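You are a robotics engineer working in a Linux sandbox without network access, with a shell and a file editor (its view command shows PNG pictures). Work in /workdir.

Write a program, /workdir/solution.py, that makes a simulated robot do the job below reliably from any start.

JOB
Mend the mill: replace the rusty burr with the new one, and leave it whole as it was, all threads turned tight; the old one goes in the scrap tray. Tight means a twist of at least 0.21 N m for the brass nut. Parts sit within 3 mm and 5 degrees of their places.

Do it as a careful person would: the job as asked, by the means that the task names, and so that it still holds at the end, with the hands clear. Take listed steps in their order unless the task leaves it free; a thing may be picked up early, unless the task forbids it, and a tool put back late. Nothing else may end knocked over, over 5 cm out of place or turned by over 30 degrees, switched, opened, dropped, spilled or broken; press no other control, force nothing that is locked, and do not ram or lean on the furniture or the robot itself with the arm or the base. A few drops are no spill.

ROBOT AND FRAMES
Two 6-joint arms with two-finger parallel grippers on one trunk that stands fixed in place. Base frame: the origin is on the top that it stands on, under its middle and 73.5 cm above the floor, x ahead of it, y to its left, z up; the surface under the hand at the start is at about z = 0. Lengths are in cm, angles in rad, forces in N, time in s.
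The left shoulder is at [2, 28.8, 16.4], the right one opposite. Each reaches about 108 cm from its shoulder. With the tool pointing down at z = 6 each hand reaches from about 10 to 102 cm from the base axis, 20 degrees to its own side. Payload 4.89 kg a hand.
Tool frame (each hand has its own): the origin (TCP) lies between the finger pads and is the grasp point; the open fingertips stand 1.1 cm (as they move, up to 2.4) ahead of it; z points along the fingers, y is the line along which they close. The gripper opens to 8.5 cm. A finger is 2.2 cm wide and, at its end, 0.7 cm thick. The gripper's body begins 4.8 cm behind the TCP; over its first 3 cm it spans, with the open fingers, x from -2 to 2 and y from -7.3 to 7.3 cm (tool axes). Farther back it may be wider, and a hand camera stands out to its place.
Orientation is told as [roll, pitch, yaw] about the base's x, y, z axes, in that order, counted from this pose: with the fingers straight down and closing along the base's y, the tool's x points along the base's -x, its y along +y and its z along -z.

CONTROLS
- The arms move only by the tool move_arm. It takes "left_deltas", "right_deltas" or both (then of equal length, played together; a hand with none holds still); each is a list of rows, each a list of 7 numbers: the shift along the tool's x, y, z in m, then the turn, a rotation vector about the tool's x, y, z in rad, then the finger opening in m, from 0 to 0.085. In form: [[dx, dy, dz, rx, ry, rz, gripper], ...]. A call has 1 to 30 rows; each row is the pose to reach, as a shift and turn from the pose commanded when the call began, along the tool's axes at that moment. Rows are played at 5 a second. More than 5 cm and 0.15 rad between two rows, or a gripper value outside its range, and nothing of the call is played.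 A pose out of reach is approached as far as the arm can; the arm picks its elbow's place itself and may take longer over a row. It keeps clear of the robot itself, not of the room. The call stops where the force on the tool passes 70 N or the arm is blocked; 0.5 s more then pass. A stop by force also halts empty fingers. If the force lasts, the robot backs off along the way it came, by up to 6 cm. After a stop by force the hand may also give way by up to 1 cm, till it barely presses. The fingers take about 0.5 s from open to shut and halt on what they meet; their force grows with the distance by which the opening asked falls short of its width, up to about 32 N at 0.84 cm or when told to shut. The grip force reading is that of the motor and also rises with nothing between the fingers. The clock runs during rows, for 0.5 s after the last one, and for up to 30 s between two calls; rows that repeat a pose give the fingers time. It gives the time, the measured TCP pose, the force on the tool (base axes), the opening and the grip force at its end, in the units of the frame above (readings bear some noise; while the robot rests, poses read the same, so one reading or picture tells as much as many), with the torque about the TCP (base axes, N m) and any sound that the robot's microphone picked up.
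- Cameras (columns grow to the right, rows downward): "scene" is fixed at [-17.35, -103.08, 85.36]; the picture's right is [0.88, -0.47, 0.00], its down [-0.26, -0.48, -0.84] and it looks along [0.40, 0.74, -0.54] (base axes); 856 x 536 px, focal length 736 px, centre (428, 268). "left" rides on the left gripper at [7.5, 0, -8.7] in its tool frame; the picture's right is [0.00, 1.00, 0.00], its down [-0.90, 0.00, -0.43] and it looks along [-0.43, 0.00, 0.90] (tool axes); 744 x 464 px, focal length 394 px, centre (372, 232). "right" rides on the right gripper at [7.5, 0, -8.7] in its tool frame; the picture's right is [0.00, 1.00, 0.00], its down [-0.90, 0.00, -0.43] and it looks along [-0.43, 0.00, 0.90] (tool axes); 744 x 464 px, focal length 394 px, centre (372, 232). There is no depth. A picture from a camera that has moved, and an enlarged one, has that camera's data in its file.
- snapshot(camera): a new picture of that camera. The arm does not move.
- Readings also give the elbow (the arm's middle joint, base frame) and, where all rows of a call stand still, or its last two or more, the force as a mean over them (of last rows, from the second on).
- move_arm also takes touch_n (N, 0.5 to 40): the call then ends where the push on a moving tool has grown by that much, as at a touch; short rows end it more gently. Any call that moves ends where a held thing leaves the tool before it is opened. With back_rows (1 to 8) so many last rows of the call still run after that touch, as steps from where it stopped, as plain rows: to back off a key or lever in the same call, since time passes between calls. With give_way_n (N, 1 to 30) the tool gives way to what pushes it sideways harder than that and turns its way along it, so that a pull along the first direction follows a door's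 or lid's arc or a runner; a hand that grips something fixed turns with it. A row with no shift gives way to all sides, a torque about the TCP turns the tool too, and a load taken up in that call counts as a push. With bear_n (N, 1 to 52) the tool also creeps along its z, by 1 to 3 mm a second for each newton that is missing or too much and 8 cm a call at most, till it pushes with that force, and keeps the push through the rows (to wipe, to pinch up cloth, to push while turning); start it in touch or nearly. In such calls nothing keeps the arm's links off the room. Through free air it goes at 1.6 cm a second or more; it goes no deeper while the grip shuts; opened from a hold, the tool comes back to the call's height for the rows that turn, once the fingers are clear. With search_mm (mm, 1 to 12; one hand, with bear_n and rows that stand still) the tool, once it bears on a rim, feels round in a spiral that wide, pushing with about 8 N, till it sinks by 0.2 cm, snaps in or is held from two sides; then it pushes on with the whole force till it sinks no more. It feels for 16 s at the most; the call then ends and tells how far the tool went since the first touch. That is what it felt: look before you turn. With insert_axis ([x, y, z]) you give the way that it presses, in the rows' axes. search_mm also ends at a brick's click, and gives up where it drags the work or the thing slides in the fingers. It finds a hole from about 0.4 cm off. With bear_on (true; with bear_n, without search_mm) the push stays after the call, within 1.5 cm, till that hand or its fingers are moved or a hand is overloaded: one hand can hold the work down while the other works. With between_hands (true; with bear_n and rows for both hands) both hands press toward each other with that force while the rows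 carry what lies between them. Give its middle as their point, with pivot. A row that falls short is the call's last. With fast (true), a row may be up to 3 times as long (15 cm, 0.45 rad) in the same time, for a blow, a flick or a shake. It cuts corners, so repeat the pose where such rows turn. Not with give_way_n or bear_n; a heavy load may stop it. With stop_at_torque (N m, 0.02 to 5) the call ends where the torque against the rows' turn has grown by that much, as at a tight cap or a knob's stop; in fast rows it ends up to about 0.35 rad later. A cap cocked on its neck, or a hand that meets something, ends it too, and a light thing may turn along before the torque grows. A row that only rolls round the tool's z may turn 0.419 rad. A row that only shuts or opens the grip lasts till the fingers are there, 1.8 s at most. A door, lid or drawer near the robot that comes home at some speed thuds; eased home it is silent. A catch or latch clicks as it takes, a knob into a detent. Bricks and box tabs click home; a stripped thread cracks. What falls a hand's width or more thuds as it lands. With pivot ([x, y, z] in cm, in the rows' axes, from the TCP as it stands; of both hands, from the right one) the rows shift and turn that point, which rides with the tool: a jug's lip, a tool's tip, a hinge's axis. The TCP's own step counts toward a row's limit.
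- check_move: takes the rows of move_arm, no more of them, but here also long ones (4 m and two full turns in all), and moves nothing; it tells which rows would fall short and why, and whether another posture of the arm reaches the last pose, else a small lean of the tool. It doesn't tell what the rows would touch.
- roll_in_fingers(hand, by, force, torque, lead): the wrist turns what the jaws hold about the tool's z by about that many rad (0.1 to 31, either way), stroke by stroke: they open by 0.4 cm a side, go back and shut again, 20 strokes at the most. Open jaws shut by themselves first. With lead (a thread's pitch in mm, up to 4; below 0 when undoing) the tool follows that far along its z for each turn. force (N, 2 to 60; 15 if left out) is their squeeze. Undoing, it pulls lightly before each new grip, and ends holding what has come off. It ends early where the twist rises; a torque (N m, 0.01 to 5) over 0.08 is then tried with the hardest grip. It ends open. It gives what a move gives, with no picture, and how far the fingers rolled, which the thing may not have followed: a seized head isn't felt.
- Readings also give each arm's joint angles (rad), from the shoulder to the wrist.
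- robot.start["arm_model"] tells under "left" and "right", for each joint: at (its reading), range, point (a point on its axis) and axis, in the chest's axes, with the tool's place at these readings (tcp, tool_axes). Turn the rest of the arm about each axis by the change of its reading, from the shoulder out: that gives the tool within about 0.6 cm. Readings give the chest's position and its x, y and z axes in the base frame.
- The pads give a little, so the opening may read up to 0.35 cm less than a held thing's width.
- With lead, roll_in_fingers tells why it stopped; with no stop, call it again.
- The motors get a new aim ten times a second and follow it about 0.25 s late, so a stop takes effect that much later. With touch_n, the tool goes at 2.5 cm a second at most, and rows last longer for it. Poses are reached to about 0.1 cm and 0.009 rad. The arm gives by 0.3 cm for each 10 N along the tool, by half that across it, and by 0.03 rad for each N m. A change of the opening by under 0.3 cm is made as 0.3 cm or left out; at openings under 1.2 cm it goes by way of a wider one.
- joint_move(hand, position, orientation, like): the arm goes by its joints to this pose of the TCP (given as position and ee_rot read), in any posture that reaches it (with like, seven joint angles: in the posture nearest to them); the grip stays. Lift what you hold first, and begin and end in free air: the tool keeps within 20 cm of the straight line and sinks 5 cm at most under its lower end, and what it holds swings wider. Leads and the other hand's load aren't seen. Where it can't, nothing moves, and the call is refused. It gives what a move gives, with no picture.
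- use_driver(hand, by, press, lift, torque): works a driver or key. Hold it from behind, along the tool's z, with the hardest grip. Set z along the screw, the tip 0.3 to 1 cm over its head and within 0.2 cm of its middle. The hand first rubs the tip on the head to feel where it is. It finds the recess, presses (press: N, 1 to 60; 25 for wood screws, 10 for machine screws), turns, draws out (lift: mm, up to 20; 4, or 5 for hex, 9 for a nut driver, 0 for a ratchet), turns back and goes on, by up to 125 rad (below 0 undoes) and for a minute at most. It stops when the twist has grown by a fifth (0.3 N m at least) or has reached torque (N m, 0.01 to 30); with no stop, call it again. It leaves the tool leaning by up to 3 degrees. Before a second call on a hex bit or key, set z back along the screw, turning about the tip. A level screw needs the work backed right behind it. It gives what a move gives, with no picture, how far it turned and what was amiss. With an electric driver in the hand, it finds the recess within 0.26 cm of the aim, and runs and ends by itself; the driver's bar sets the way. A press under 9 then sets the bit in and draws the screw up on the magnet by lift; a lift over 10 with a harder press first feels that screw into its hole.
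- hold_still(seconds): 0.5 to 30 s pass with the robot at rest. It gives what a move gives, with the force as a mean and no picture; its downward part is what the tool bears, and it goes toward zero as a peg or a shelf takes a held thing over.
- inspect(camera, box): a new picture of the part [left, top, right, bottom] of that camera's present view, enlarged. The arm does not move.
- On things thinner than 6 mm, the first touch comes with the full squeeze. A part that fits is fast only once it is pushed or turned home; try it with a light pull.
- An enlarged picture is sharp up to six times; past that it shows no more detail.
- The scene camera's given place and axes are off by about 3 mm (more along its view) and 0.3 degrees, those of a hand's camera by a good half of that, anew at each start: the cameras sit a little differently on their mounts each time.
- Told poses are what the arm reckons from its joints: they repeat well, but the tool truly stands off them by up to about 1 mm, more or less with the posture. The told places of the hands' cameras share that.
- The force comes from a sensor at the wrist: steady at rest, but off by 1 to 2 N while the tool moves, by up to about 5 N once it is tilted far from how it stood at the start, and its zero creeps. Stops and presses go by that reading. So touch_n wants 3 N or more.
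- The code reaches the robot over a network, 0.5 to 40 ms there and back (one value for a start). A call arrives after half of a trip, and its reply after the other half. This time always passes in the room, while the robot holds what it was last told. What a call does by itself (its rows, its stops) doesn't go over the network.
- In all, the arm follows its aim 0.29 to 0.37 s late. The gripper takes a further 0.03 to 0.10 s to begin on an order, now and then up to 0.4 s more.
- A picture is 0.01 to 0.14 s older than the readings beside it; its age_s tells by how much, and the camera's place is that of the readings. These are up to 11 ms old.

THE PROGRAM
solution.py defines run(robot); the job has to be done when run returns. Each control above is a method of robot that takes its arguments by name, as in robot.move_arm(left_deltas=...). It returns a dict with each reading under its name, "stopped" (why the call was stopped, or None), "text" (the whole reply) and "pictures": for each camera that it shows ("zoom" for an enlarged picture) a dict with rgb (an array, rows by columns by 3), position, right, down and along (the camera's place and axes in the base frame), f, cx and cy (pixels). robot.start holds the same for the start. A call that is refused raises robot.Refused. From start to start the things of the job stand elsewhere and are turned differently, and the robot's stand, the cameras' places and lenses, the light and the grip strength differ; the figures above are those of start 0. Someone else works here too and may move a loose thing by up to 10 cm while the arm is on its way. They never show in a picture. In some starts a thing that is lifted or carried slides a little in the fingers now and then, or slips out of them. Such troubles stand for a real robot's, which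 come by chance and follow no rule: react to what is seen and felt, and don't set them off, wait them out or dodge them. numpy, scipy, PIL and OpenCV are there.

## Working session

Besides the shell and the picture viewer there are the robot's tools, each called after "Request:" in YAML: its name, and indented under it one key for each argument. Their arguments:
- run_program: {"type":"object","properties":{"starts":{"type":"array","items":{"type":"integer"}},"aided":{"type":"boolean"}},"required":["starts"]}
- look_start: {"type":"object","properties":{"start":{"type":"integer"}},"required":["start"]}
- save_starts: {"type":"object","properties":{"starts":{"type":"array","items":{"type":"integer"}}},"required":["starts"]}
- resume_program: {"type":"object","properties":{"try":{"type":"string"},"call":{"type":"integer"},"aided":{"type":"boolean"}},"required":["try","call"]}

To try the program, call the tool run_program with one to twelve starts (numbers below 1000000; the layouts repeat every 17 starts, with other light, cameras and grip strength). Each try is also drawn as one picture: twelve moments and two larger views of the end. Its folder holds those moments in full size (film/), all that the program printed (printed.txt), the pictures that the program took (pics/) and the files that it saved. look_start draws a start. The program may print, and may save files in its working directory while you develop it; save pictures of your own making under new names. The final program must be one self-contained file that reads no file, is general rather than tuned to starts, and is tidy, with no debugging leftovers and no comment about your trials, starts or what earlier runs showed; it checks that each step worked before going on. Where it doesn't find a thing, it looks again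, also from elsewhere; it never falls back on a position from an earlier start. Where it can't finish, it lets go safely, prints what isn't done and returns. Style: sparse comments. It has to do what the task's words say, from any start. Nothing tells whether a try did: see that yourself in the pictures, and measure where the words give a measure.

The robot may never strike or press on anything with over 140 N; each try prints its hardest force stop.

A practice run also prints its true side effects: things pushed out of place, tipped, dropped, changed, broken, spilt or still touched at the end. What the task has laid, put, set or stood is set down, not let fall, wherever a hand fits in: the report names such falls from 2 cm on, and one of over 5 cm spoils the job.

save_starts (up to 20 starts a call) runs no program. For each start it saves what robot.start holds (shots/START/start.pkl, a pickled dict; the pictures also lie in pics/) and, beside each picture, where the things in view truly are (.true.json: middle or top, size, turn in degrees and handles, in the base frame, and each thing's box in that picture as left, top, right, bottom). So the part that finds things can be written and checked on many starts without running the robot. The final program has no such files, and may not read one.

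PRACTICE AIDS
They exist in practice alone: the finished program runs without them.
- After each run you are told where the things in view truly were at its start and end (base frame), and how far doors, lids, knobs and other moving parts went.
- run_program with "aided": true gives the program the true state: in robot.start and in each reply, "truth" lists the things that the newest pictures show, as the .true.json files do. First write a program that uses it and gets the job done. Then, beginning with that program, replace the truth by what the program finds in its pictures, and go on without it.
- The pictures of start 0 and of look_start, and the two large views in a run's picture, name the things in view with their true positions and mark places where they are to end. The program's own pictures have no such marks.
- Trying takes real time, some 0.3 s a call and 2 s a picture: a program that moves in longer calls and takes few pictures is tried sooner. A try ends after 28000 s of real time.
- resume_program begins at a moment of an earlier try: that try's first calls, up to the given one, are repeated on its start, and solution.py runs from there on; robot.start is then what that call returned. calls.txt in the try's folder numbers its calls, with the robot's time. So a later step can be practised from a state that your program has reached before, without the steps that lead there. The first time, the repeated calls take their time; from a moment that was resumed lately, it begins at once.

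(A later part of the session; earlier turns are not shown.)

```bash
cd /workdir; cat src/a_vision.py
```

```text
"""Replace the mill's burr. Lengths are in cm, angles in rad, poses in the base frame.

The right hand does all the work. Every part is located by fitting its edge model to
pictures of the hand camera, both where it rests and while it is held.
"""
import heapq
import itertools
from contextlib import suppress
from functools import cached_property, lru_cache

import cv2
import numpy as np
from scipy.ndimage import distance_transform_edt
from scipy.spatial.transform import Rotation

PI = np.pi
UP = np.array([0.0, 0.0, 1.0])


# ---------------------------------------------------------------- geometry

def wrap(angle, period=2 * PI):
    return (angle + period / 2) % period - period / 2


def unit(v):
    return v / np.maximum(np.linalg.norm(v, axis=-1, keepdims=True), 1e-9)


def turn(rotvec):
    return cv2.Rodrigues(np.asarray(rotvec, float))[0]


def heading(yaw):
    return np.stack([np.cos(yaw), np.sin(yaw), np.zeros_like(yaw)], -1)


def steps(half, step):
    count = int(np.ceil(half / step - 1e-6))
    return np.arange(-count, count + 1) * step


def grid(*axes):
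    return np.stack(np.meshgrid(*axes, indexing="ij"), -1).reshape(-1, len(axes)).astype(float)


class Pose:
    def __init__(self, p=(0, 0, 0), R=np.eye(3)):
        self.p, self.R = np.array(p, float), np.array(R, float)

    def __matmul__(self, other):
        return Pose(self(other.p), self.R @ other.R)

    def __call__(self, points):
        return np.asarray(points) @ self.R.T + self.p

    @property
    def inverse(self):
        return Pose(-self.R.T @ self.p, self.R.T)

    @property
    def yaw(self):
        return np.arctan2(self.R[1, 0] - self.R[0, 1], self.R[0, 0] + self.R[1, 1])

    @property
    def tilt(self):
        return np.arccos(np.clip(self.R[2, 2], -1, 1))

    def shifted(self, shift):
        return Pose(self.p + shift, self.R)

    def raised(self, height):
        return self.shifted(height * UP)

    def at_height(self, z):
        return self.raised(z - self.p[2])

    def backed(self, distance):
        return self.shifted(distance * self.R[:, 2])

    def spun(self, angle):
        return self @ upright(yaw=angle)

    def turned(self, rotvec, pivot):
        rotation = turn(rotvec)
        return Pose(pivot + rotation @ (self.p - pivot), rotation @ self.R)


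def upright(p=(0, 0, 0), yaw=0.0, pitch=0.0):
    return Pose(p, turn(yaw * UP) @ turn([0, pitch, 0]))


def standing(direction):
    """The least turn that makes this direction point up."""
    return turn(unit(np.cross(direction, UP) + [0, 1e-6, 0]) * np.arccos(np.clip(direction[2], -1, 1)))


def directions(tilt, count):
    return np.sin(tilt) * heading(np.arange(count) * 2 * PI / count) + np.cos(tilt) * UP


def apart(a, b):
    return np.linalg.norm((a - b)[..., :2], axis=-1)


# ---------------------------------------------------------------- part models
# An edge point holds its place, its tangent and the normals of the two faces beside it;
# it shows where just one of these faces the camera. Creases are made to show always.

TOP, CREASE, BOTTOM = 1, 0, -1


def edge(points, tangents, kind):
    tangents = unit(tangents)
    cap = np.tile(UP * (kind or 1), (len(points), 1))
    return np.hstack([points, tangents, cap, np.cross(tangents, UP) if kind else -cap])


def ring(radius, z, count, kind=CREASE, x=0.0):
    out = heading(np.arange(count) * 2 * PI / count)
    return edge(radius * out + [x, 0, z], np.cross(UP, out), kind)


def line(start, end, count, kind=CREASE):
    span = np.subtract(end, start)
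    return edge(start + np.linspace(0.12, 0.88, count)[:, None] * span, np.tile(span, (count, 1)), kind)


def square(half, z, count, kind=CREASE):
    corners = [(half, half, z), (-half, half, z), (-half, -half, z), (half, -half, z)]
    return np.vstack([line(corners[i - 1], corners[i], count, kind) for i in range(4)])


def flutes(radius, depth, number, z):
    a = np.arange(number * 6) * 2 * PI / (number * 6)
    r, out = (radius + depth * np.cos(number * a))[:, None], heading(a)
    return edge(r * out + z * UP, r * np.cross(UP, out) - (depth * number * np.sin(number * a))[:, None] * out, CREASE)


def wall(r0, r1, z0, z1, count, x=0.0):
    """The outline of a cone or cylinder, from whichever side it is seen."""
    a, t = grid(np.arange(60) * PI / 30, np.linspace(0.1, 0.9, count)).T
    along = (r1 - r0) * heading(a) + (z1 - z0) * UP
    faces = [(z1 - z0) * heading(a + side * PI / 60) + (r0 - r1) * UP for side in (-1, 1)]
    return np.hstack([r0 * heading(a) + [x, 0, z0] + t[:, None] * along, unit(along), *faces])


class Solid:
    """A box or, with radii (outer and inner, at foot and top), the ring that fills that box."""

    def __init__(self, low, high, radii=None):
        self.low, self.high, self.radii = np.minimum(low, high), np.maximum(low, high), radii

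    def holds(self, points, skin):
        if self.radii is None:
            return np.ones(points.shape[:-1], bool)
        t = (points[..., 2] - self.low[2]) / (self.high[2] - self.low[2])
        r = np.linalg.norm(points[..., :2] - (self.low + self.high)[:2] / 2, axis=-1)
        out0, out1, in0, in1 = self.radii
        return (r < out0 + t * (out1 - out0) - skin) & (r > in0 + t * (in1 - in0) + (skin if in0 else -1))

    def count(self, points):
        return self.holds(points[((points > self.low) & (points < self.high)).all(1)], 0).sum()

    def hides(self, points, eye, skin=0.05):
        ray = eye - points + 1e-9
        a, b = (self.low + skin - points) / ray, (self.high - skin - points) / ray
        enter, leave = np.maximum(np.minimum(a, b).max(1), 0), np.minimum(np.maximum(a, b).min(1), 1)
        hit = enter < leave
        if self.radii is not None and hit.any():
            t = np.linspace(enter[hit], leave[hit], 12, axis=1)[..., None]
            hit[hit] = self.holds(points[hit, None] + t * ray[hit, None], skin).any(1)
        return hit

    def samples(self, step=0.7):
        points = grid(*[np.linspace(a, b, int((b - a) / step) + 2) for a, b in zip(self.low, self.high)])
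        return points[self.holds(points, -0.3 * step)]


def block(half, z0, z1):
    return Solid((-half, -half, z0), (half, half, z1))


def lathe(r0, r1, z0, z1, bore=(0, 0), x=0.0):
    r = max(r0, r1)
    return Solid((x - r, -r, z0), (x + r, r, z1), (r0, r1, *bore))


class Shape:
    """Round edges do not depend on the part's yaw; keyed ones repeat with its period.

    The patch is where its colour is read. Rests are the directions in it that can point up
    while it lies on the table: upright, on its side, upside down.
    """

    def __init__(self, round_edges, keyed_edges, period, solids, patch, rests=()):
        self.edges = np.vstack(round_edges + keyed_edges)
        self.keyed = np.arange(len(self.edges)) >= sum(map(len, round_edges))
        self.round = bool(round_edges)
        self.period, self.solids, self.patch = period, solids, np.vstack(patch)[:, :3]
        self.rests = [np.reshape(rest, (-1, 3)) for rest in (UP, *rests)]
        self.bulk = np.vstack([solid.samples(0.7) for solid in solids])
        self.radius = np.linalg.norm(self.bulk[:, :2], axis=1).max()
        self.middle = (self.bulk.min(0) + self.bulk.max(0)) / 2
        self.extent = np.linalg.norm(self.bulk - self.middle, axis=1).max()

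    @cached_property
    def fine(self):
        return np.vstack([solid.samples(0.28) for solid in self.solids])


PLATE_Z, SHOULDER_Z, STUD_Z = 8.5, 18.4, 20.7
EAR_X = (-4.7, 4.7)

BASE = Shape(
    [],
    [ring(0.3, STUD_Z, 16), ring(0.59, SHOULDER_Z, 20, TOP), square(6.56, 8.46, 14, TOP), square(6.58, 7.8, 14, BOTTOM)]
    + [ring(0.18, 9.95, 8, x=x) for x in EAR_X],
    PI / 2,
    [block(8.15, 0, 1.4), block(6, 1.4, 7.8), block(6.56, 7.8, 8.46), Solid((-2, -8.3, 1.4), (2, 8.3, 2.9)),
     lathe(0.6, 0.6, PLATE_Z, SHOULDER_Z), lathe(0.4, 0.4, SHOULDER_Z, STUD_Z - 0.15)]
    + [lathe(0.2, 0.2, PLATE_Z, 9.85, x=x) for x in EAR_X],
    [square(6.0, PLATE_Z, 8)])
BURR = Shape(
    [ring(0.68, 9.8, 28), ring(1.5, 8.45, 36), ring(1.5, 3.0, 36), ring(2.95, 0.03, 40), ring(0.68, 0, 16),
     wall(1.5, 1.5, 3.0, 8.45, 10), wall(2.95, 1.6, 0, 3.0, 5)],
    [square(0.97, 9.78, 8)],
    PI / 2,
    [lathe(2.9, 1.5, 0, 3.0), lathe(1.5, 1.5, 3.0, 8.45), block(0.97, 8.45, 9.78)],
    [ring(1.52, z, 12) for z in (4, 5.5, 7)] + [ring(0.85, 9.82, 12)],
    [directions(1.74, 24)])
HOPPER = Shape(
    [ring(5.6, 7.4, 56), ring(5.18, 7.4, 56), ring(5.18, 5.85, 48), ring(5.6, 5.8, 48, BOTTOM), ring(2.1, 3.0, 28),
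     ring(3.78, 0, 36, BOTTOM), ring(3.3, 0, 36), wall(3.78, 3.6, 0, 2.9, 5), wall(2.5, 5.6, 3.0, 5.85, 6)],
    [e for x in EAR_X for e in (ring(1.02, 0.84, 24, TOP, x), ring(1.02, 0, 24, BOTTOM, x), ring(0.45, 0.84, 14, x=x))],
    PI,
    [lathe(5.6, 5.6, 5.8, 7.4, (5.18, 5.18)), lathe(2.5, 5.6, 3.0, 5.85, (2.1, 5.18)),
     lathe(3.78, 3.6, 0, 2.9, (3.3, 2.3))] + [lathe(1.02, 1.02, 0, 0.84, (0.42, 0.42), x) for x in EAR_X],
    [ring(5.39, 7.42, 32), ring(5.0, 5.2, 16)],
    [np.vstack([directions(1.27, 24), directions(PI / 2, 2)]), -UP])
CRANK = Shape(
    [],
    [square(1.68, 1.37, 8, TOP), square(1.68, 0.03, 8, BOTTOM), square(1.09, 1.39, 6), square(1.09, 0, 6),
     wall(1.38, 1.38, 2.5, 3.8, 3, 9.8), ring(1.35, 3.95, 24, TOP, 9.8)]
    + [line(*[(x, side * 0.78, z) for x in (5.2 + 3.4 * side, 5.2 - 3.4 * side)], 16, kind)
       for side in (-1, 1) for z, kind in ((0.8, TOP), (0.1, BOTTOM))],
    2 * PI,
    [Solid((-1.68, side * 1.09, 0), (1.68, side * 1.68, 1.38)) for side in (-1, 1)]
    + [Solid((side * 1.09, -1.68, 0), (side * 1.68, 1.68, 1.38)) for side in (-1, 1)]
    + [Solid((1.6, -0.78, 0.1), (10.6, 0.78, 0.8)), lathe(0.6, 1.38, 0.8, 2.4, x=9.8), lathe(1.38, 1.35, 2.4, 4.0, x=9.8)],
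    [line((2, 0, z), (8, 0, z), 12) for z in (0.08, 0.82)] + [square(1.4, z, 3) for z in (-0.02, 1.4)],
    [[(0.03, side, 0) for side in (-1, 1)], (0.24, 0, -0.97)])
SPACER = Shape(
    [ring(1.405, 0.9, 56), ring(0.51, 0.9, 24), ring(1.405, 0, 36, BOTTOM), ring(0.51, 0, 24), wall(1.405, 1.405, 0, 0.9, 3)],
    [], 0,
    [lathe(1.4, 1.4, 0, 0.9, (0.45, 0.45))],
    [ring(0.95, z, 16) for z in (-0.02, 0.92)],
    [directions(PI / 2, 24)])
NUT = Shape(
    [ring(1.5, 1.7, 32), ring(0.49, 1.7, 20), ring(1.5, 0.5, 32), ring(0.49, 0, 20), ring(0.79, 0, 12), ring(0.79, 0.5, 12),
     wall(1.53, 1.53, 0.5, 1.7, 4)],
    [flutes(1.495, 0.065, 16, z) for z in (0.5, 1.7)],
    PI / 8,
    [lathe(1.47, 1.47, 0.5, 1.7, (0.45, 0.45)), lathe(0.79, 0.79, 0, 0.5, (0.45, 0.45))],
    [ring(1.1, z, 16) for z in (0.48, 1.72)] + [ring(1.5, 1.1, 12)],
    [directions(PI / 2, 24), -UP])
TRAY = Shape(
    [], [square(6.0, 2.8, 10, TOP), square(5.8, 0, 10, BOTTOM), square(5.74, 2.8, 10, BOTTOM)], PI / 2,
    [Solid((-6, side * 5.7, 0), (6, side * 6, 2.8)) for side in (-1, 1)]
    + [Solid((side * 5.7, -6, 0), (side * 6, 6, 2.8)) for side in (-1, 1)] + [block(5.8, 0, 0.4)],
    [square(4.2, 0.42, 5)])

# Hue in degrees and saturation, each from and to.
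GREEN, COPPER, BRASS = (90, 200, 0.12, 1), (10, 42, 0.35, 1), (33, 65, 0.4, 1)
RED, RUST, STEEL, ANY = (-25, 15, 0.35, 1), (-25, 35, 0.25, 1), (-60, 300, 0, 0.27), (-60, 300, 0, 1)


class Body:
    """Its pose is None while it is not known; last_seen is then the pose that it had."""

    def __init__(self, name, shape, colour, pose=None):
        self.name, self.shape, self.colour, self.pose = name, shape, colour, pose
        self.last_seen = None

    @property
    def place(self):
        return (self.pose or self.last_seen).p

    @property
    def middle(self):
        return self.pose(self.shape.middle)

    @property
    def top(self):
        return self.pose(self.shape.bulk)[:, 2].max()

    def lose(self):
        self.pose, self.last_seen = None, self.pose or self.last_seen


# ---------------------------------------------------------------- seeing
# The hand frame is the tool frame turned over, so that its z is up while the fingers point down.

TOOL_AXES = np.diag([-1.0, 1.0, -1.0])
CAMERA_PITCH = 0.4449
CAMERA = Pose((-7.51, 0, 8.73), turn([0, -CAMERA_PITCH, 0]) @ [[0, 1, 0], [1, 0, 0], [0, 0, -1]])
FOCAL, WIDTH, HEIGHT = 394.3, 744, 464


def finger_reach(opening):
    return np.sqrt(5.715 ** 2 - (opening / 2 - 0.6) ** 2) - 3.33


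def finger_solids(opening):
    tip, y = -finger_reach(opening), opening / 2
    boxes = [((-1.2, y, tip - 0.1), (1.2, y + 0.9, tip + 3.9)), ((-1.0, y + 0.7, tip + 0.3), (1.0, y + 2.3, tip + 4)),
             ((-1.7, y, tip + 3.5), (1.7, y + 3.3, 4.2)), ((-1.7, y, 4.2), (1.7, 7.5, 7))]
    return [Solid(np.multiply(a, (1, side, 1)), np.multiply(b, (1, side, 1))) for a, b in boxes for side in (-1, 1)]


def doubled(normals):
    return np.c_[normals[:, 0] ** 2 - normals[:, 1] ** 2, 2 * normals[:, 0] * normals[:, 1]]


def balanced(weights, normals, balance):
    """The sum of the edge points' weights, less what they have in excess along one direction."""
    return weights.sum(-1) - balance * np.linalg.norm(weights @ doubled(normals), axis=-1)


class View:
    """A picture with the hand's pose. The mount's error is an array shared by all views."""

    def __init__(self, picture, hand, opening, mount_error):
        self.rgb = np.asarray(picture["rgb"], np.float32)
        self.f, self.centre = picture["f"], np.array([picture["cx"], picture["cy"]]) - 0.5
        self.hand, self.mount_error = hand, mount_error
        self.in_front = [(finger_solids(opening), hand)]
        self.slopes = self.gradients(self.rgb)
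        self.noise = max(0.6, float(np.median(np.linalg.norm(self.slopes[0][::4, ::4], axis=2))))
        self.fields = {}

    @staticmethod
    def gradients(image):
        smooth = cv2.GaussianBlur(image, (0, 0), 0.8)
        return [cv2.Sobel(smooth, cv2.CV_32F, dx, 1 - dx, scale=1 / 8) for dx in (1, 0)]

    def camera(self, extra=0.0):
        error = self.mount_error + extra
        return self.hand @ Pose(CAMERA.p + error[:3], turn(error[3:]) @ CAMERA.R)

    def project(self, points, extra=0.0):
        seen = self.camera(extra).inverse(points)
        return self.centre + self.f * seen[..., :2] / np.maximum(seen[..., 2:], 0.1)

    def scale(self, point):
        return self.f / max(self.camera().inverse(point)[2], 1.0)

    def shows(self, points, occluders):
        eye, pixels = self.camera().p, self.project(points)
        clear = ((pixels > 3) & (pixels < np.array(self.rgb.shape[1::-1]) - 4)).all(1)
        for solids, pose in [*self.in_front, *occluders]:
            local, local_eye = pose.inverse(points), pose.inverse(eye)
            for solid in solids:
                if clear.any():
                    clear[clear] = ~solid.hides(local[clear], local_eye)
        return clear

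    def outline(self, shape, pose, others, rough=False):
        """The shape's visible edge points, in its own frame, and their normals in the picture."""
        edges = shape.edges[~shape.keyed] if rough else shape.edges
        sight = pose.inverse(self.camera().p) - edges[:, :3]
        edges = edges[(sight * edges[:, 6:9]).sum(1) * (sight * edges[:, 9:]).sum(1) <= 0]
        edges = edges[self.shows(pose(edges[:, :3]), [(shape.solids, pose), *others])]
        along = unit(self.project(pose(edges[:, :3] + 0.01 * edges[:, 3:6])) - self.project(pose(edges[:, :3])))
        return edges[:, :3], along[:, ::-1] * (-1, 1)

    @staticmethod
    def sample(image, pixels):
        pixels = pixels.astype(np.float32)
        return cv2.remap(image, pixels[..., 0], pixels[..., 1], cv2.INTER_LINEAR)

    def edge_offsets(self, pixels, normals, reach):
        """How far along each normal the likeliest edge lies; nan where there is none."""
        offsets = steps(reach + 1, 1.0)
        across = pixels[:, None] + normals[:, None] * offsets[:, None]
        sideways = normals[:, None, ::-1] * (-1, 1)
        slope = sum(self.sample(self.slopes[axis], across + shift * sideways) * normals[:, axis, None, None]
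                    for axis in (0, 1) for shift in (-1.5, 0, 1.5))
        strength = np.linalg.norm(slope, axis=2) / 3
        before, here, after = strength[:, :-2], strength[:, 1:-1], strength[:, 2:]
        peaks = (here >= before) & (here > after) & (here > 2.5 * self.noise)
        merit = peaks * np.sqrt(here) * np.exp(-1.2 * (offsets[1:-1] / reach) ** 2)
        best = np.arange(len(pixels)), merit.argmax(1)
        fraction = 0.5 * (before - after)[best] / np.minimum((before + after - 2 * here)[best], -1e-6)
        return np.where(merit[best] > 0, offsets[1:-1][best[1]] + fraction, np.nan)

    def edge_match(self, pixels, normals, tolerance):
        """Near 1 where an edge with that normal lies within so many pixels, near 0 in clutter."""
        level = max(0, round(2 * np.log2(tolerance / 2)))
        shrink = 2 ** (-level / 2)
        if level not in self.fields:
            gx, gy = self.gradients(cv2.resize(self.rgb, None, fx=shrink, fy=shrink, interpolation=cv2.INTER_AREA))
            xx, yy, xy = (gx * gx).sum(2), (gy * gy).sum(2), (gx * gy).sum(2)
            field = np.dstack([xx - yy, 2 * xy]) / (xx + yy + 25)[..., None]
            self.fields[level] = cv2.GaussianBlur(field, (0, 0), 0.8)
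        return (self.sample(self.fields[level], (pixels + 0.5) * shrink - 0.5) * doubled(normals)).sum(2)

    @cached_property
    def bare(self):
        """The wide, grey patches without edges."""
        steepness = np.linalg.norm(np.dstack(self.slopes), axis=2)
        smooth = cv2.erode(np.uint8(steepness < max(5.0, 4 * self.noise)), np.ones((3, 3)))
        _, labels = cv2.connectedComponents(smooth, connectivity=4)
        bare = np.zeros(labels.shape, np.float32)
        for label in np.flatnonzero(np.bincount(labels.ravel())[1:] > 0.03 * labels.size) + 1:
            colour = self.rgb[labels == label].mean(0)
            bare[labels == label] = colour.min() > max(60, 0.72 * colour.max())
        return bare

    def shows_bare_top(self, points, occluders=()):
        return self.shows(points, occluders) & (self.sample(self.bare, self.project(points)[None])[0] > 0.5)


def occluders(bodies):
    return [(body.shape.solids, body.pose) for body in bodies]


def search(views, shape, poses, shifts, step, others=(), rough=False, balance=0.6):
    """For each pose, the best of its shifts; as (score, pose), the best first."""
    found, others = [], occluders(others)
    for pose in poses:
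        total, count = np.zeros(len(shifts)), 20
        for view in views:
            points, normals = view.outline(shape, pose, others, rough)
            if len(points):
                pixels = view.project(pose(points) + shifts[:, None])
                matches = view.edge_match(pixels, normals, step * view.scale(pose(shape.middle)))
                total += balanced(matches, normals, balance)
                count += balanced(np.ones(len(points)), normals, balance)
        found.append((total.max() / count, pose.shifted(shifts[total.argmax()])))
    return sorted(found, key=lambda item: -item[0])


def colour_share(views, body, pose, others=()):
    """The share of the body's visible surface that has its colour."""
    points, hiding = pose(body.shape.patch), [(body.shape.solids, pose), *occluders(others)]
    colours = [view.sample(view.rgb, view.project(points)[None])[0][view.shows(points, hiding)] for view in views]
    colours = np.vstack(colours)
    if len(colours) < 4:
        return 1.0
    hue, saturation, _ = cv2.cvtColor(colours[None] / 255, cv2.COLOR_RGB2HSV)[0].T
    hue, (low, high, dull, vivid) = (hue + 60) % 360 - 60, body.colour
    return np.mean((hue >= low) & (hue <= high) & (saturation >= dull) & (saturation <= vivid))


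# How far a fit may stray from its first guess: shifts along, and turns about, the base axes.
RESTING = (0.5, 0.5, 0.004, 0.0002, 0.0002, 0.1)
SEATED = (0.3, 0.3, 0.1, 0.02, 0.02, 0.1)
FREE = (0.5, 0.5, 0.5, 0.1, 0.1, 0.1)


def fit(views, items, others=(), reaches=(0.15, 0.08, 0.05, 0.04), calibrate=False):
    """Fits (shape, pose, spread) items to the pictures' edges, and the camera's mount if asked.

    Returns (share of the edge points that were matched, pose) for each item.
    """
    spread = np.concatenate([item[2] for item in items] + [[0.2] * 3 + [0.003] * 3] * calibrate)
    x, others = np.zeros(len(spread)), occluders(others)

    def placed(x, i):
        shape, pose, _ = items[i]
        return pose.turned(x[6 * i + 3:6 * i + 6], pose(shape.middle)).shifted(x[6 * i:6 * i + 3])

    def misses(x, match):
        view, i, points, targets, normals, noise = match
        return ((view.project(placed(x, i)(points), x[-6:] * calibrate) - targets) * normals).sum(1) / noise

    for reach in reaches:
        matches, visible = [], np.full(len(items), 10.0)
        for view, i in itertools.product(views, range(len(items))):
            shape, pose = items[i][0], placed(x, i)
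            hiding = others + [(items[j][0].solids, placed(x, j)) for j in range(len(items)) if j != i]
            points, normals = view.outline(shape, pose, hiding)
            if len(points):
                scale, pixels = view.scale(pose(shape.middle)), view.project(pose(points), x[-6:] * calibrate)
                offsets = view.edge_offsets(pixels, normals, max(2.5, reach * scale))
                ok = ~np.isnan(offsets)
                targets = (pixels + normals * offsets[:, None])[ok]
                matches.append((view, i, points[ok], targets, normals[ok], np.hypot(0.6, 0.015 * scale)))
                visible[i] += len(points)
        for _ in range(4):
            normal, right = np.diag(spread ** -2.0), -x / spread ** 2
            for match in matches:
                miss, slopes = misses(x, match), np.zeros((len(match[2]), len(x)))
                for k in [*range(6 * match[1], 6 * match[1] + 6), *range(6 * len(items), len(x))]:
                    slopes[:, k] = (misses(x + 1e-4 * np.eye(len(x))[k], match) - miss) / 1e-4
                weighted = slopes.T * 0.3 / (1 + (miss * 0.04 / reach) ** 2)
                normal, right = normal + weighted @ slopes, right - weighted @ miss
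            x = x + np.linalg.solve(normal, right)
    matched = np.zeros(len(items))
    for match in matches:
        matched[match[1]] += np.sum(np.abs(misses(x, match)) < 2)
    if calibrate:
        views[0].mount_error += x[-6:]
    return [(matched[i] / visible[i], placed(x, i)) for i in range(len(items))]
```

```bash
cd /workdir; cat src/b_hand.py src/c_room.py
```

```text
# ---------------------------------------------------------------- the arm

class Unfinished(Exception):
    """The job cannot go on."""


class Mishap(Exception):
    """A step failed and may be tried again."""


OPEN, OUT_OF_REACH = 8.5, "a pose is out of reach"
ARM_BASE, WRIST_OFFSET, WRIST_RANGE, WALL_X = np.array([6.0, -42.0]), 13.3, 2.8, 72


def from_state(state):
    return Pose(state[:3], Rotation.from_euler("xyz", state[3:]).as_matrix())


def arm_yaw(point):
    x, y = point[:2] - ARM_BASE
    return np.arctan2(y, x) - np.arcsin(min(1.0, WRIST_OFFSET / np.hypot(x, y)))


def is_roomy(point, margin=21):
    """Whether it lies clear of the arm's own foot and of the wall behind the table."""
    return apart(point[:2], ARM_BASE) > margin and point[0] < WALL_X - 8


def to_state(pose):
    """Position, roll, pitch and the yaw that lies within the wrist's turn."""
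    roll, pitch, yaw = Rotation.from_matrix(pose.R).as_euler("xyz")
    return np.r_[pose.p, roll, pitch, arm_yaw(pose.p) + wrap(yaw - arm_yaw(pose.p))]


def wrist_turn(pose):
    return abs(to_state(pose)[5] - arm_yaw(pose.p))


def between(start, goal, pace, turn_pace=0.13):
    change = goal - start
    angle = np.linalg.norm(change[3:5]) + abs(change[5])
    count = max(1, int(np.ceil(max(np.linalg.norm(change[:3]) / pace, angle / turn_pace))))
    return np.linspace(start, goal, count + 1)[1:]


def as_rows(start, states, opening):
    rows, previous = [], np.zeros(3)
    for state in states:
        move = from_state(start).inverse @ from_state(state)
        rotvec = Rotation.from_matrix(move.R).as_rotvec()
        previous = min(rotvec, rotvec - 2 * PI * unit(rotvec), key=lambda v: np.linalg.norm(v - previous))
        rows.append(np.r_[TOOL_AXES @ move.p / 100, TOOL_AXES @ previous, opening / 100].tolist())
    return rows


class Hand:
    """The right hand. Rows count from the pose last commanded, which is kept in `aim`."""

    def __init__(self, robot):
        self.robot, self.reading = robot, dict(robot.start)
        self.mount_error, self.bias = np.zeros(6), np.zeros(6)
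        self.opening = min(self.width, OPEN)
        self.take_in(robot.start["pictures"]["right"])
        self.aim = self.state

    def call(self, control, **arguments):
        reply = getattr(self.robot, control)(**arguments)
        self.reading.update(reply)
        return reply

    @property
    def state(self):
        state = np.r_[self.reading["right_position"], self.reading["right_ee_rot"]] + self.bias
        joints = self.reading["right_joint angles"]
        state[5] = joints[0] - joints[-1] + wrap(state[5] - joints[0] + joints[-1])
        return state

    @property
    def pose(self):
        return from_state(self.state)

    @property
    def width(self):
        return self.reading["right_gripper_width"]

    @property
    def force(self):
        return np.array(self.reading["right_contact_force"])

    def take_in(self, picture):
        axes = np.transpose([picture["right"], picture["down"], picture["along"]])
        pose = Pose(picture["position"], Rotation.from_matrix(axes).as_matrix()) @ CAMERA.inverse
        difference = to_state(pose) - self.state
        self.bias += np.r_[difference[:3], wrap(difference[3:])]
        return View(picture, pose, self.width, self.mount_error)

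    def look(self, points=None):
        """A picture, enlarged round the points if any are given."""
        if points is not None:
            seen = (self.pose @ CAMERA).inverse(points)
            size = np.array([WIDTH, HEIGHT])
            pixels = size / 2 + FOCAL * seen[:, :2] / np.maximum(seen[:, 2:], 1)
            share = max(((np.ptp(pixels, axis=0) + 30) / size).max(), 1 / 4)
            if share < 0.8:
                corner = np.clip((pixels.min(0) + pixels.max(0) - share * size) / 2, 0, (1 - share) * size)
                box = np.r_[corner, corner + share * size].round().astype(int).tolist()
                return self.take_in(self.call("inspect", camera="right", box=box)["pictures"]["zoom"])
        return self.take_in(self.call("snapshot", camera="right")["pictures"]["right"])

    def play(self, states, rest=0, **options):
        """Plays the states as rows. Returns why that ended early, or None."""
        for first in range(0, len(states), 24):
            part = list(states[first:first + 24])
            part += part[-1:] * rest * (first + 24 >= len(states))
            reply = self.call("move_arm", right_deltas=as_rows(self.aim, part, self.opening), **options)
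            short = "out of reach" in reply["text"] and np.abs((self.state - part[-1]) * (1, 1, 1, 9, 9, 9)).max() > 0.5
            ended, way = reply["stopped"] or (OUT_OF_REACH if short else None), part[-1] - self.aim
            if not ended:
                self.aim = part[-1]
            elif "touch_n" in options and "on the row" in reply["text"] and way[:3].any():
                self.aim = self.aim + way * ((self.state - self.aim)[:3] @ way[:3]) / (way[:3] @ way[:3])
            else:
                self.aim = self.state
            if ended:
                return ended

    def go(self, *poses, pace=3.0, rest=1):
        """Through free air by straight legs. The aim is then drawn toward where the hand came to stand."""
        states = [self.aim]
        for pose in poses:
            if len(poses) == 1 or np.abs(to_state(pose) - states[-1]).max() > 0.02:
                states += list(between(states[-1], to_state(pose), pace))
        ended = self.play(states[1:], rest)
        if ended:
            raise Mishap(ended)
        self.aim += 0.4 * (self.state - self.aim)

    def align(self, pose, tolerance=0.05):
        """Goes there, and corrects until the hand stands that close sideways."""
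        self.go(pose, pace=2.0)
        for _ in range(5):
            miss = to_state(pose) - self.state
            if np.linalg.norm(miss[:2]) < tolerance:
                return
            self.go(from_state(self.aim + 0.8 * miss))

    def feel(self, shift, push=4.0, pace=0.3):
        """A slow, straight move. Returns whether a touch ended it."""
        ended = self.play(between(self.aim, self.aim + np.r_[shift, 0, 0, 0], pace), touch_n=push)
        if ended and ("left the tool" in ended or ended == OUT_OF_REACH):
            raise Mishap(ended)
        return bool(ended)

    def descend(self, z, push=4.0):
        return self.feel((z - self.aim[2]) * UP, push)

    def spin(self, yaw, pace=0.4, **options):
        """Rolls about the tool's own axis to that yaw. Returns whether it was stopped."""
        by = yaw - self.aim[5]
        angles = np.linspace(0, by, int(abs(by) / pace) + 2)[1:]
        rows = [[0, 0, 0, 0, 0, -angle, self.opening / 100] for angle in angles.tolist()]
        stopped = self.call("move_arm", right_deltas=rows, **options)["stopped"]
        self.aim = to_state(from_state(self.aim).spun(self.state[5] - self.aim[5] if stopped else by))
        return bool(stopped)

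    def twist(self):
        """The torque about the vertical, as a mean of several readings."""
        return np.mean([self.call("hold_still", seconds=0.5)["right_torque"][2] for _ in range(4)])

    def grip(self, opening):
        self.opening = min(opening, OPEN)
        self.play([self.aim], rest=2)

    def reaches(self, *poses):
        if not all(is_roomy(pose.backed(18.5).p) for pose in poses):
            return False
        states = [self.aim]
        for pose in poses:
            states += list(between(states[-1], to_state(pose), 20.0, 1.0))
        try:
            return "fall short" not in self.robot.check_move(right_deltas=as_rows(self.aim, states[1:], self.opening))["text"]
        except self.robot.Refused:
            return False


def park_left(robot):
    start = np.r_[robot.start["left_position"], robot.start["left_ee_rot"]]
    states = between(start, np.array([45, 63, 52, 0, 0, 0.5]), 4.0)
    for first in range(0, len(states), 30):
        robot.move_arm(left_deltas=as_rows(start, states[first:first + 30], OPEN))
        start = states[first:first + 30][-1]


# ---------------------------------------------------------------- free space

@lru_cache(maxsize=None)
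def hand_bulk(opening, step=1.5):
    body = [Solid((-2, -7.3, 4.8), (2, 7.3, 5)), lathe(4.4, 4.4, 6.5, 7), lathe(4.4, 4.4, 12, 12.5),
            lathe(2.9, 2.9, 7, 12, x=-8), Solid((4.5, -2.2, 10), (6.4, 2.2, 13))]
    fingers = finger_solids(opening)
    return np.vstack([solid.samples(step) for solid in fingers[:4]]
                     + [solid.samples(step + 0.5) for solid in fingers[4:] + body])


def wrist_bulk(hand):
    centre = hand.backed(18.5).p
    forward, left = heading(arm_yaw(centre) + np.array([0, PI / 2]))
    joint = centre - 10 * unit(np.cross(left, hand.R[:, 2]))
    links = np.array([centre, joint, joint - 6.5 * left, joint - WRIST_OFFSET * left,
                      joint - WRIST_OFFSET * left - 8 * forward + 1.5 * UP])
    return (links[:, None] + 4.5 * directions(PI / 2, 6) - 5 * np.sin(hand.tilt) * UP).reshape(-1, 3)


def overlap(points, bodies):
    """How many of the points lie in the bodies or in the table."""
    count = np.sum(points[:, 2] < -0.05)
    for body in bodies:
        local = body.pose.inverse(points[np.linalg.norm(points - body.middle, axis=1) < body.shape.extent + 0.3])
        count += sum(solid.count(local) for solid in body.shape.solids) if len(local) else 0
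    return count


class Relief:
    """The heights of the bodies on the table, on a grid."""

    LOW, HIGH = np.array([-5, -60, 0]), np.array([80, 50, 60])

    def __init__(self, step, bodies=()):
        self.step, self.size = step, ((self.HIGH - self.LOW) / step).astype(int)
        self.ground = self.heights = np.zeros(self.size[:2])
        Relief.furnish(self, bodies)

    def index(self, points):
        cells = np.clip(np.round((points - self.LOW) / self.step).astype(int), 0, self.size - 1)
        return tuple(np.moveaxis(cells, -1, 0))

    def furnish(self, bodies):
        self.heights = self.ground.copy()
        for body in bodies:
            points = body.pose(body.shape.fine)
            np.maximum.at(self.heights, self.index(points)[:2], points[:, 2])

    def landing(self, points):
        """By how much each set of points has to rise to rest on the relief."""
        return (self.heights[self.index(points)[:2]] - points[..., 2]).max(-1)


class Room(Relief):
    """Where the table is bare, and how far any point is from what stands on it."""

    CLUTTER_HEIGHT, WALL_HEIGHT, TRUNK_X, TRUNK_HEIGHT = 28, 40, 7, 12

    def __init__(self, views, bodies):
        super().__init__(1)
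        seen, bare = self.sight(views, bodies)
        clutter = cv2.morphologyEx(np.uint8((seen > 0) & ~bare), cv2.MORPH_OPEN, np.ones((5, 5)))
        self.ground = np.where(clutter, self.CLUTTER_HEIGHT, -1.0)
        trunk = self.ground[:self.TRUNK_X - self.LOW[0]]
        trunk[:], self.ground[WALL_X - self.LOW[0]:] = trunk.clip(self.TRUNK_HEIGHT), self.WALL_HEIGHT
        self.bare, self.distance = bare, None
        self.furnish(bodies)

    def sight(self, views, bodies):
        """For each cell: how many views show it, and whether one of them shows it bare."""
        cells = grid(np.arange(self.size[0]), np.arange(self.size[1]), [0]) + self.LOW
        seen = np.sum([view.shows(cells, occluders(bodies)) for view in views], axis=0)
        bare = np.any([view.shows_bare_top(cells, occluders(bodies)) for view in views], axis=0)
        return seen.reshape(self.size[:2]), bare.reshape(self.size[:2])

    def strange_spots(self, views, bodies):
        """The middles of the patches of table that something other than the bodies has come to cover."""
        self.furnish(bodies)
        seen, bare = self.sight(views, bodies)
        covered = np.uint8((seen > 1) & ~bare & (distance_transform_edt(self.heights < 0) > 1.1))
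        cores = cv2.erode(covered, np.ones((2, 2)))
        *_, stats, middles = cv2.connectedComponentsWithStats(cv2.dilate(cores, np.ones((5, 5))))
        return [self.LOW + (x - 0.5, y - 0.5, 0) for y, x in middles[1:][stats[1:, cv2.CC_STAT_AREA] > 30]]

    def furnish(self, bodies):
        super().furnish(bodies)
        self.distance = distance_transform_edt(np.arange(self.size[2]) > self.heights[..., None] + 0.5)

    def risk(self, hand, bulk):
        """A cost for how near hand and wrist come to anything, the more for what is not part of the job."""
        points = np.vstack([hand(bulk), wrist_bulk(hand)])
        cells = self.index(points)
        return 3 * max(4 - self.distance[cells].min(), 0) + 40 * np.any(points[:, 2] < self.ground[cells[:2]])

    def clear_height(self, hand, bulk, margin):
        """The least height, from the hand's own upward, at which it keeps that margin."""
        x, y, z = self.index(np.vstack([hand(bulk), wrist_bulk(hand)]))
        rises = np.arange(max(1, 47 - hand.p[2]), dtype=int)
        clear = self.distance[x, y, np.minimum(z + rises[:, None], self.size[2] - 1)].min(1) >= margin
        return hand.p[2] + max(rises[clear].min(initial=rises[-1]), margin - 1.5 - hand(bulk)[:, 2].min())

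    def bare_margins(self, points):
        return distance_transform_edt(self.bare)[self.index(points)[:2]].min(-1)

    def is_cluttered(self, tile):
        return (self.ground[self.index(tile + grid([-3, 3], [-3, 3], [0]))[:2]] == self.CLUTTER_HEIGHT).all()

    def avoid(self, points):
        self.bare[self.index(points)[:2]] = False


# ---------------------------------------------------------------- finding

NO_SHIFT = np.zeros((1, 3))


def match(views, body, guesses, reach, step, others, spread=RESTING):
    """Searches round the guesses and fits the best. Returns how well it fits, and the pose."""
    shifts = grid(steps(reach, step), steps(reach, step), [0])
    pose = search(views, body.shape, guesses, shifts, step, others)[0][1]
    reaches = sorted({2 * step, step, min(step, 0.05), 0.04}, reverse=True)
    (share, pose), = fit(views, [(body.shape, pose, spread)], others, reaches)
    return share * (colour_share(views, body, pose, others) > 0.4), pose


def spins(shape, pose, step):
    return [pose.spun(a) for a in np.arange(0, shape.period or 0.01, min(2 * step / shape.radius, 0.2))]


def attitudes(shape, ups, step):
    """The turns of the shape, about a step apart at its ends, in which one of these directions points up."""
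    found = []
    for up in ups:
        span = 2 * PI * np.hypot(*up[:2]) if shape.round else shape.period if up[2] == 1 else 2 * PI
        count = max(1, int(np.ceil(span / min(3 * step / shape.extent, 0.5))))
        whole = 2 * PI if shape.round else span
        found += [turn(k * whole / count * UP) @ standing(up) for k in range(count)]
    return found


def resting_ups(shape):
    return np.vstack([rest[:1] if shape.round else rest for rest in shape.rests])


def leaning_ups(shape):
    tilts = np.linspace(0, PI, 10)
    return np.vstack([directions(tilt, 1 if shape.round else 1 + int(15 * np.sin(tilt))) for tilt in tilts])


def busy_tiles(views):
    """The middles of the 8 cm squares of the table that are in view and not all bare."""
    cells = grid(steps(4, 0.8), steps(4, 0.8), [0])
    return [tile for tile in grid(np.arange(12, 66, 8), np.arange(-48, 41, 8), [0])
            if any(view.shows(tile[None], []) for view in views)
            and not np.any([view.shows_bare_top(tile + cells) for view in views], axis=0).all()]


def scan(views, body, ups, centres, others=(), reach=4.0):
    """Tries the body at rest round each centre, also under what overhangs; as (score, pose), the best first."""
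    shape, found = body.shape, []
    step = 0.25 if shape.extent < 3 else 0.4 if shape.extent < 8 else 0.7
    reliefs = [Relief(step, [other for other in others if other.pose.p[2] < z]) for z in (1, PLATE_Z + 1, 99)]
    shifts = grid(steps(reach, step), steps(reach, step), [0])
    probes = shape.bulk[::1 + len(shape.bulk) // 250]
    for rotation, centre in itertools.product(attitudes(shape, ups, step), centres):
        pose, lower = Pose((centre - rotation @ shape.middle) * (1, 1, 0), rotation), -99
        for relief in reliefs:
            rises = relief.landing(pose(probes) + shifts[:, None])
            new, lower = rises > lower + 0.5, rises
            if new.any():
                level = np.median(rises[new])
                found += search(views, shape, [pose.raised(level)], (shifts + (rises - level)[:, None] * UP)[new], step,
                                rough=shape.round)
    return sorted(found, key=lambda item: -item[0])


def distinct(views, body, found, others, least):
    """Of those that score that much in full view, show the body's colour and lie apart, the best first."""
    shape, kept = body.shape, []
    poses = [pose for _, pose in sorted(found, key=lambda item: -item[0])[:60]]
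    for score, pose in search(views, shape, poses, NO_SHIFT, 0.4, others, rough=shape.round):
        if (score > least and all(apart(pose(shape.middle), other(shape.middle)) > 2.5 for other in kept)
                and colour_share(views, body, pose, others) > 0.3):
            kept.append(pose)
    return kept


def refine(views, body, pose, others):
    """Climbs to the pose that fits best, in any attitude. Returns how well it fits, and the pose."""
    shape, nudges = body.shape, np.vstack([np.zeros(3), np.eye(3), -np.eye(3)])
    for step in (0.4, 0.4, 0.4, 0.2, 0.2, 0.2, 0.1, 0.1):
        poses = [pose.turned(nudge * min(2 * step / shape.extent, 0.25), pose(shape.middle)) for nudge in nudges]
        pose = search(views, shape, poses, grid(*[steps(3 * step, step)] * 3), step, others, rough=shape.round)[0][1]
    return match(views, body, spins(shape, pose, 0.05) if shape.round else [pose], 0.1, 0.1, others, FREE)


def locate(views, body, guess, others, can_lean):
    """The pose near the guess that these close views bear out best, as (merit, pose)."""
    shape, middle = body.shape, guess(body.shape.middle)

    def weigh(best, share, pose, favour=1.0):
        (score, _), = search(views, shape, [pose], NO_SHIFT, 0.1, others, balance=1.0)
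        merit = favour * (score + share) / 2 * (share > 0) * (pose(shape.bulk)[:, 2].min() > -0.4)
        return max(best, (merit, pose), key=lambda item: item[0])

    best = 0.0, guess
    if can_lean:
        best = weigh(best, *refine(views, body, guess, others))
        for ups in (resting_ups(shape), leaning_ups(shape)):
            for _, pose in scan(views, body, ups, [middle], others, reach=2.8)[:4] if best[0] < 0.62 else ():
                best = weigh(best, *refine(views, body, pose, others))
    if shape is NUT:
        best = weigh(best, *refine(views, body, best[1].turned(PI * best[1].R[:, 0], best[1](1.1 * UP)), others))
    pose = best[1]
    if pose.tilt < 0.2 and pose.p[2] < 0.3 or not can_lean:
        turns = spins(shape, upright(pose.p * (1, 1, 0), pose.yaw), 0.05 if shape is NUT else 0.15)
        best = weigh(best, *match(views, body, turns, 0.8, 0.1, others), favour=1.1)
    return best
```

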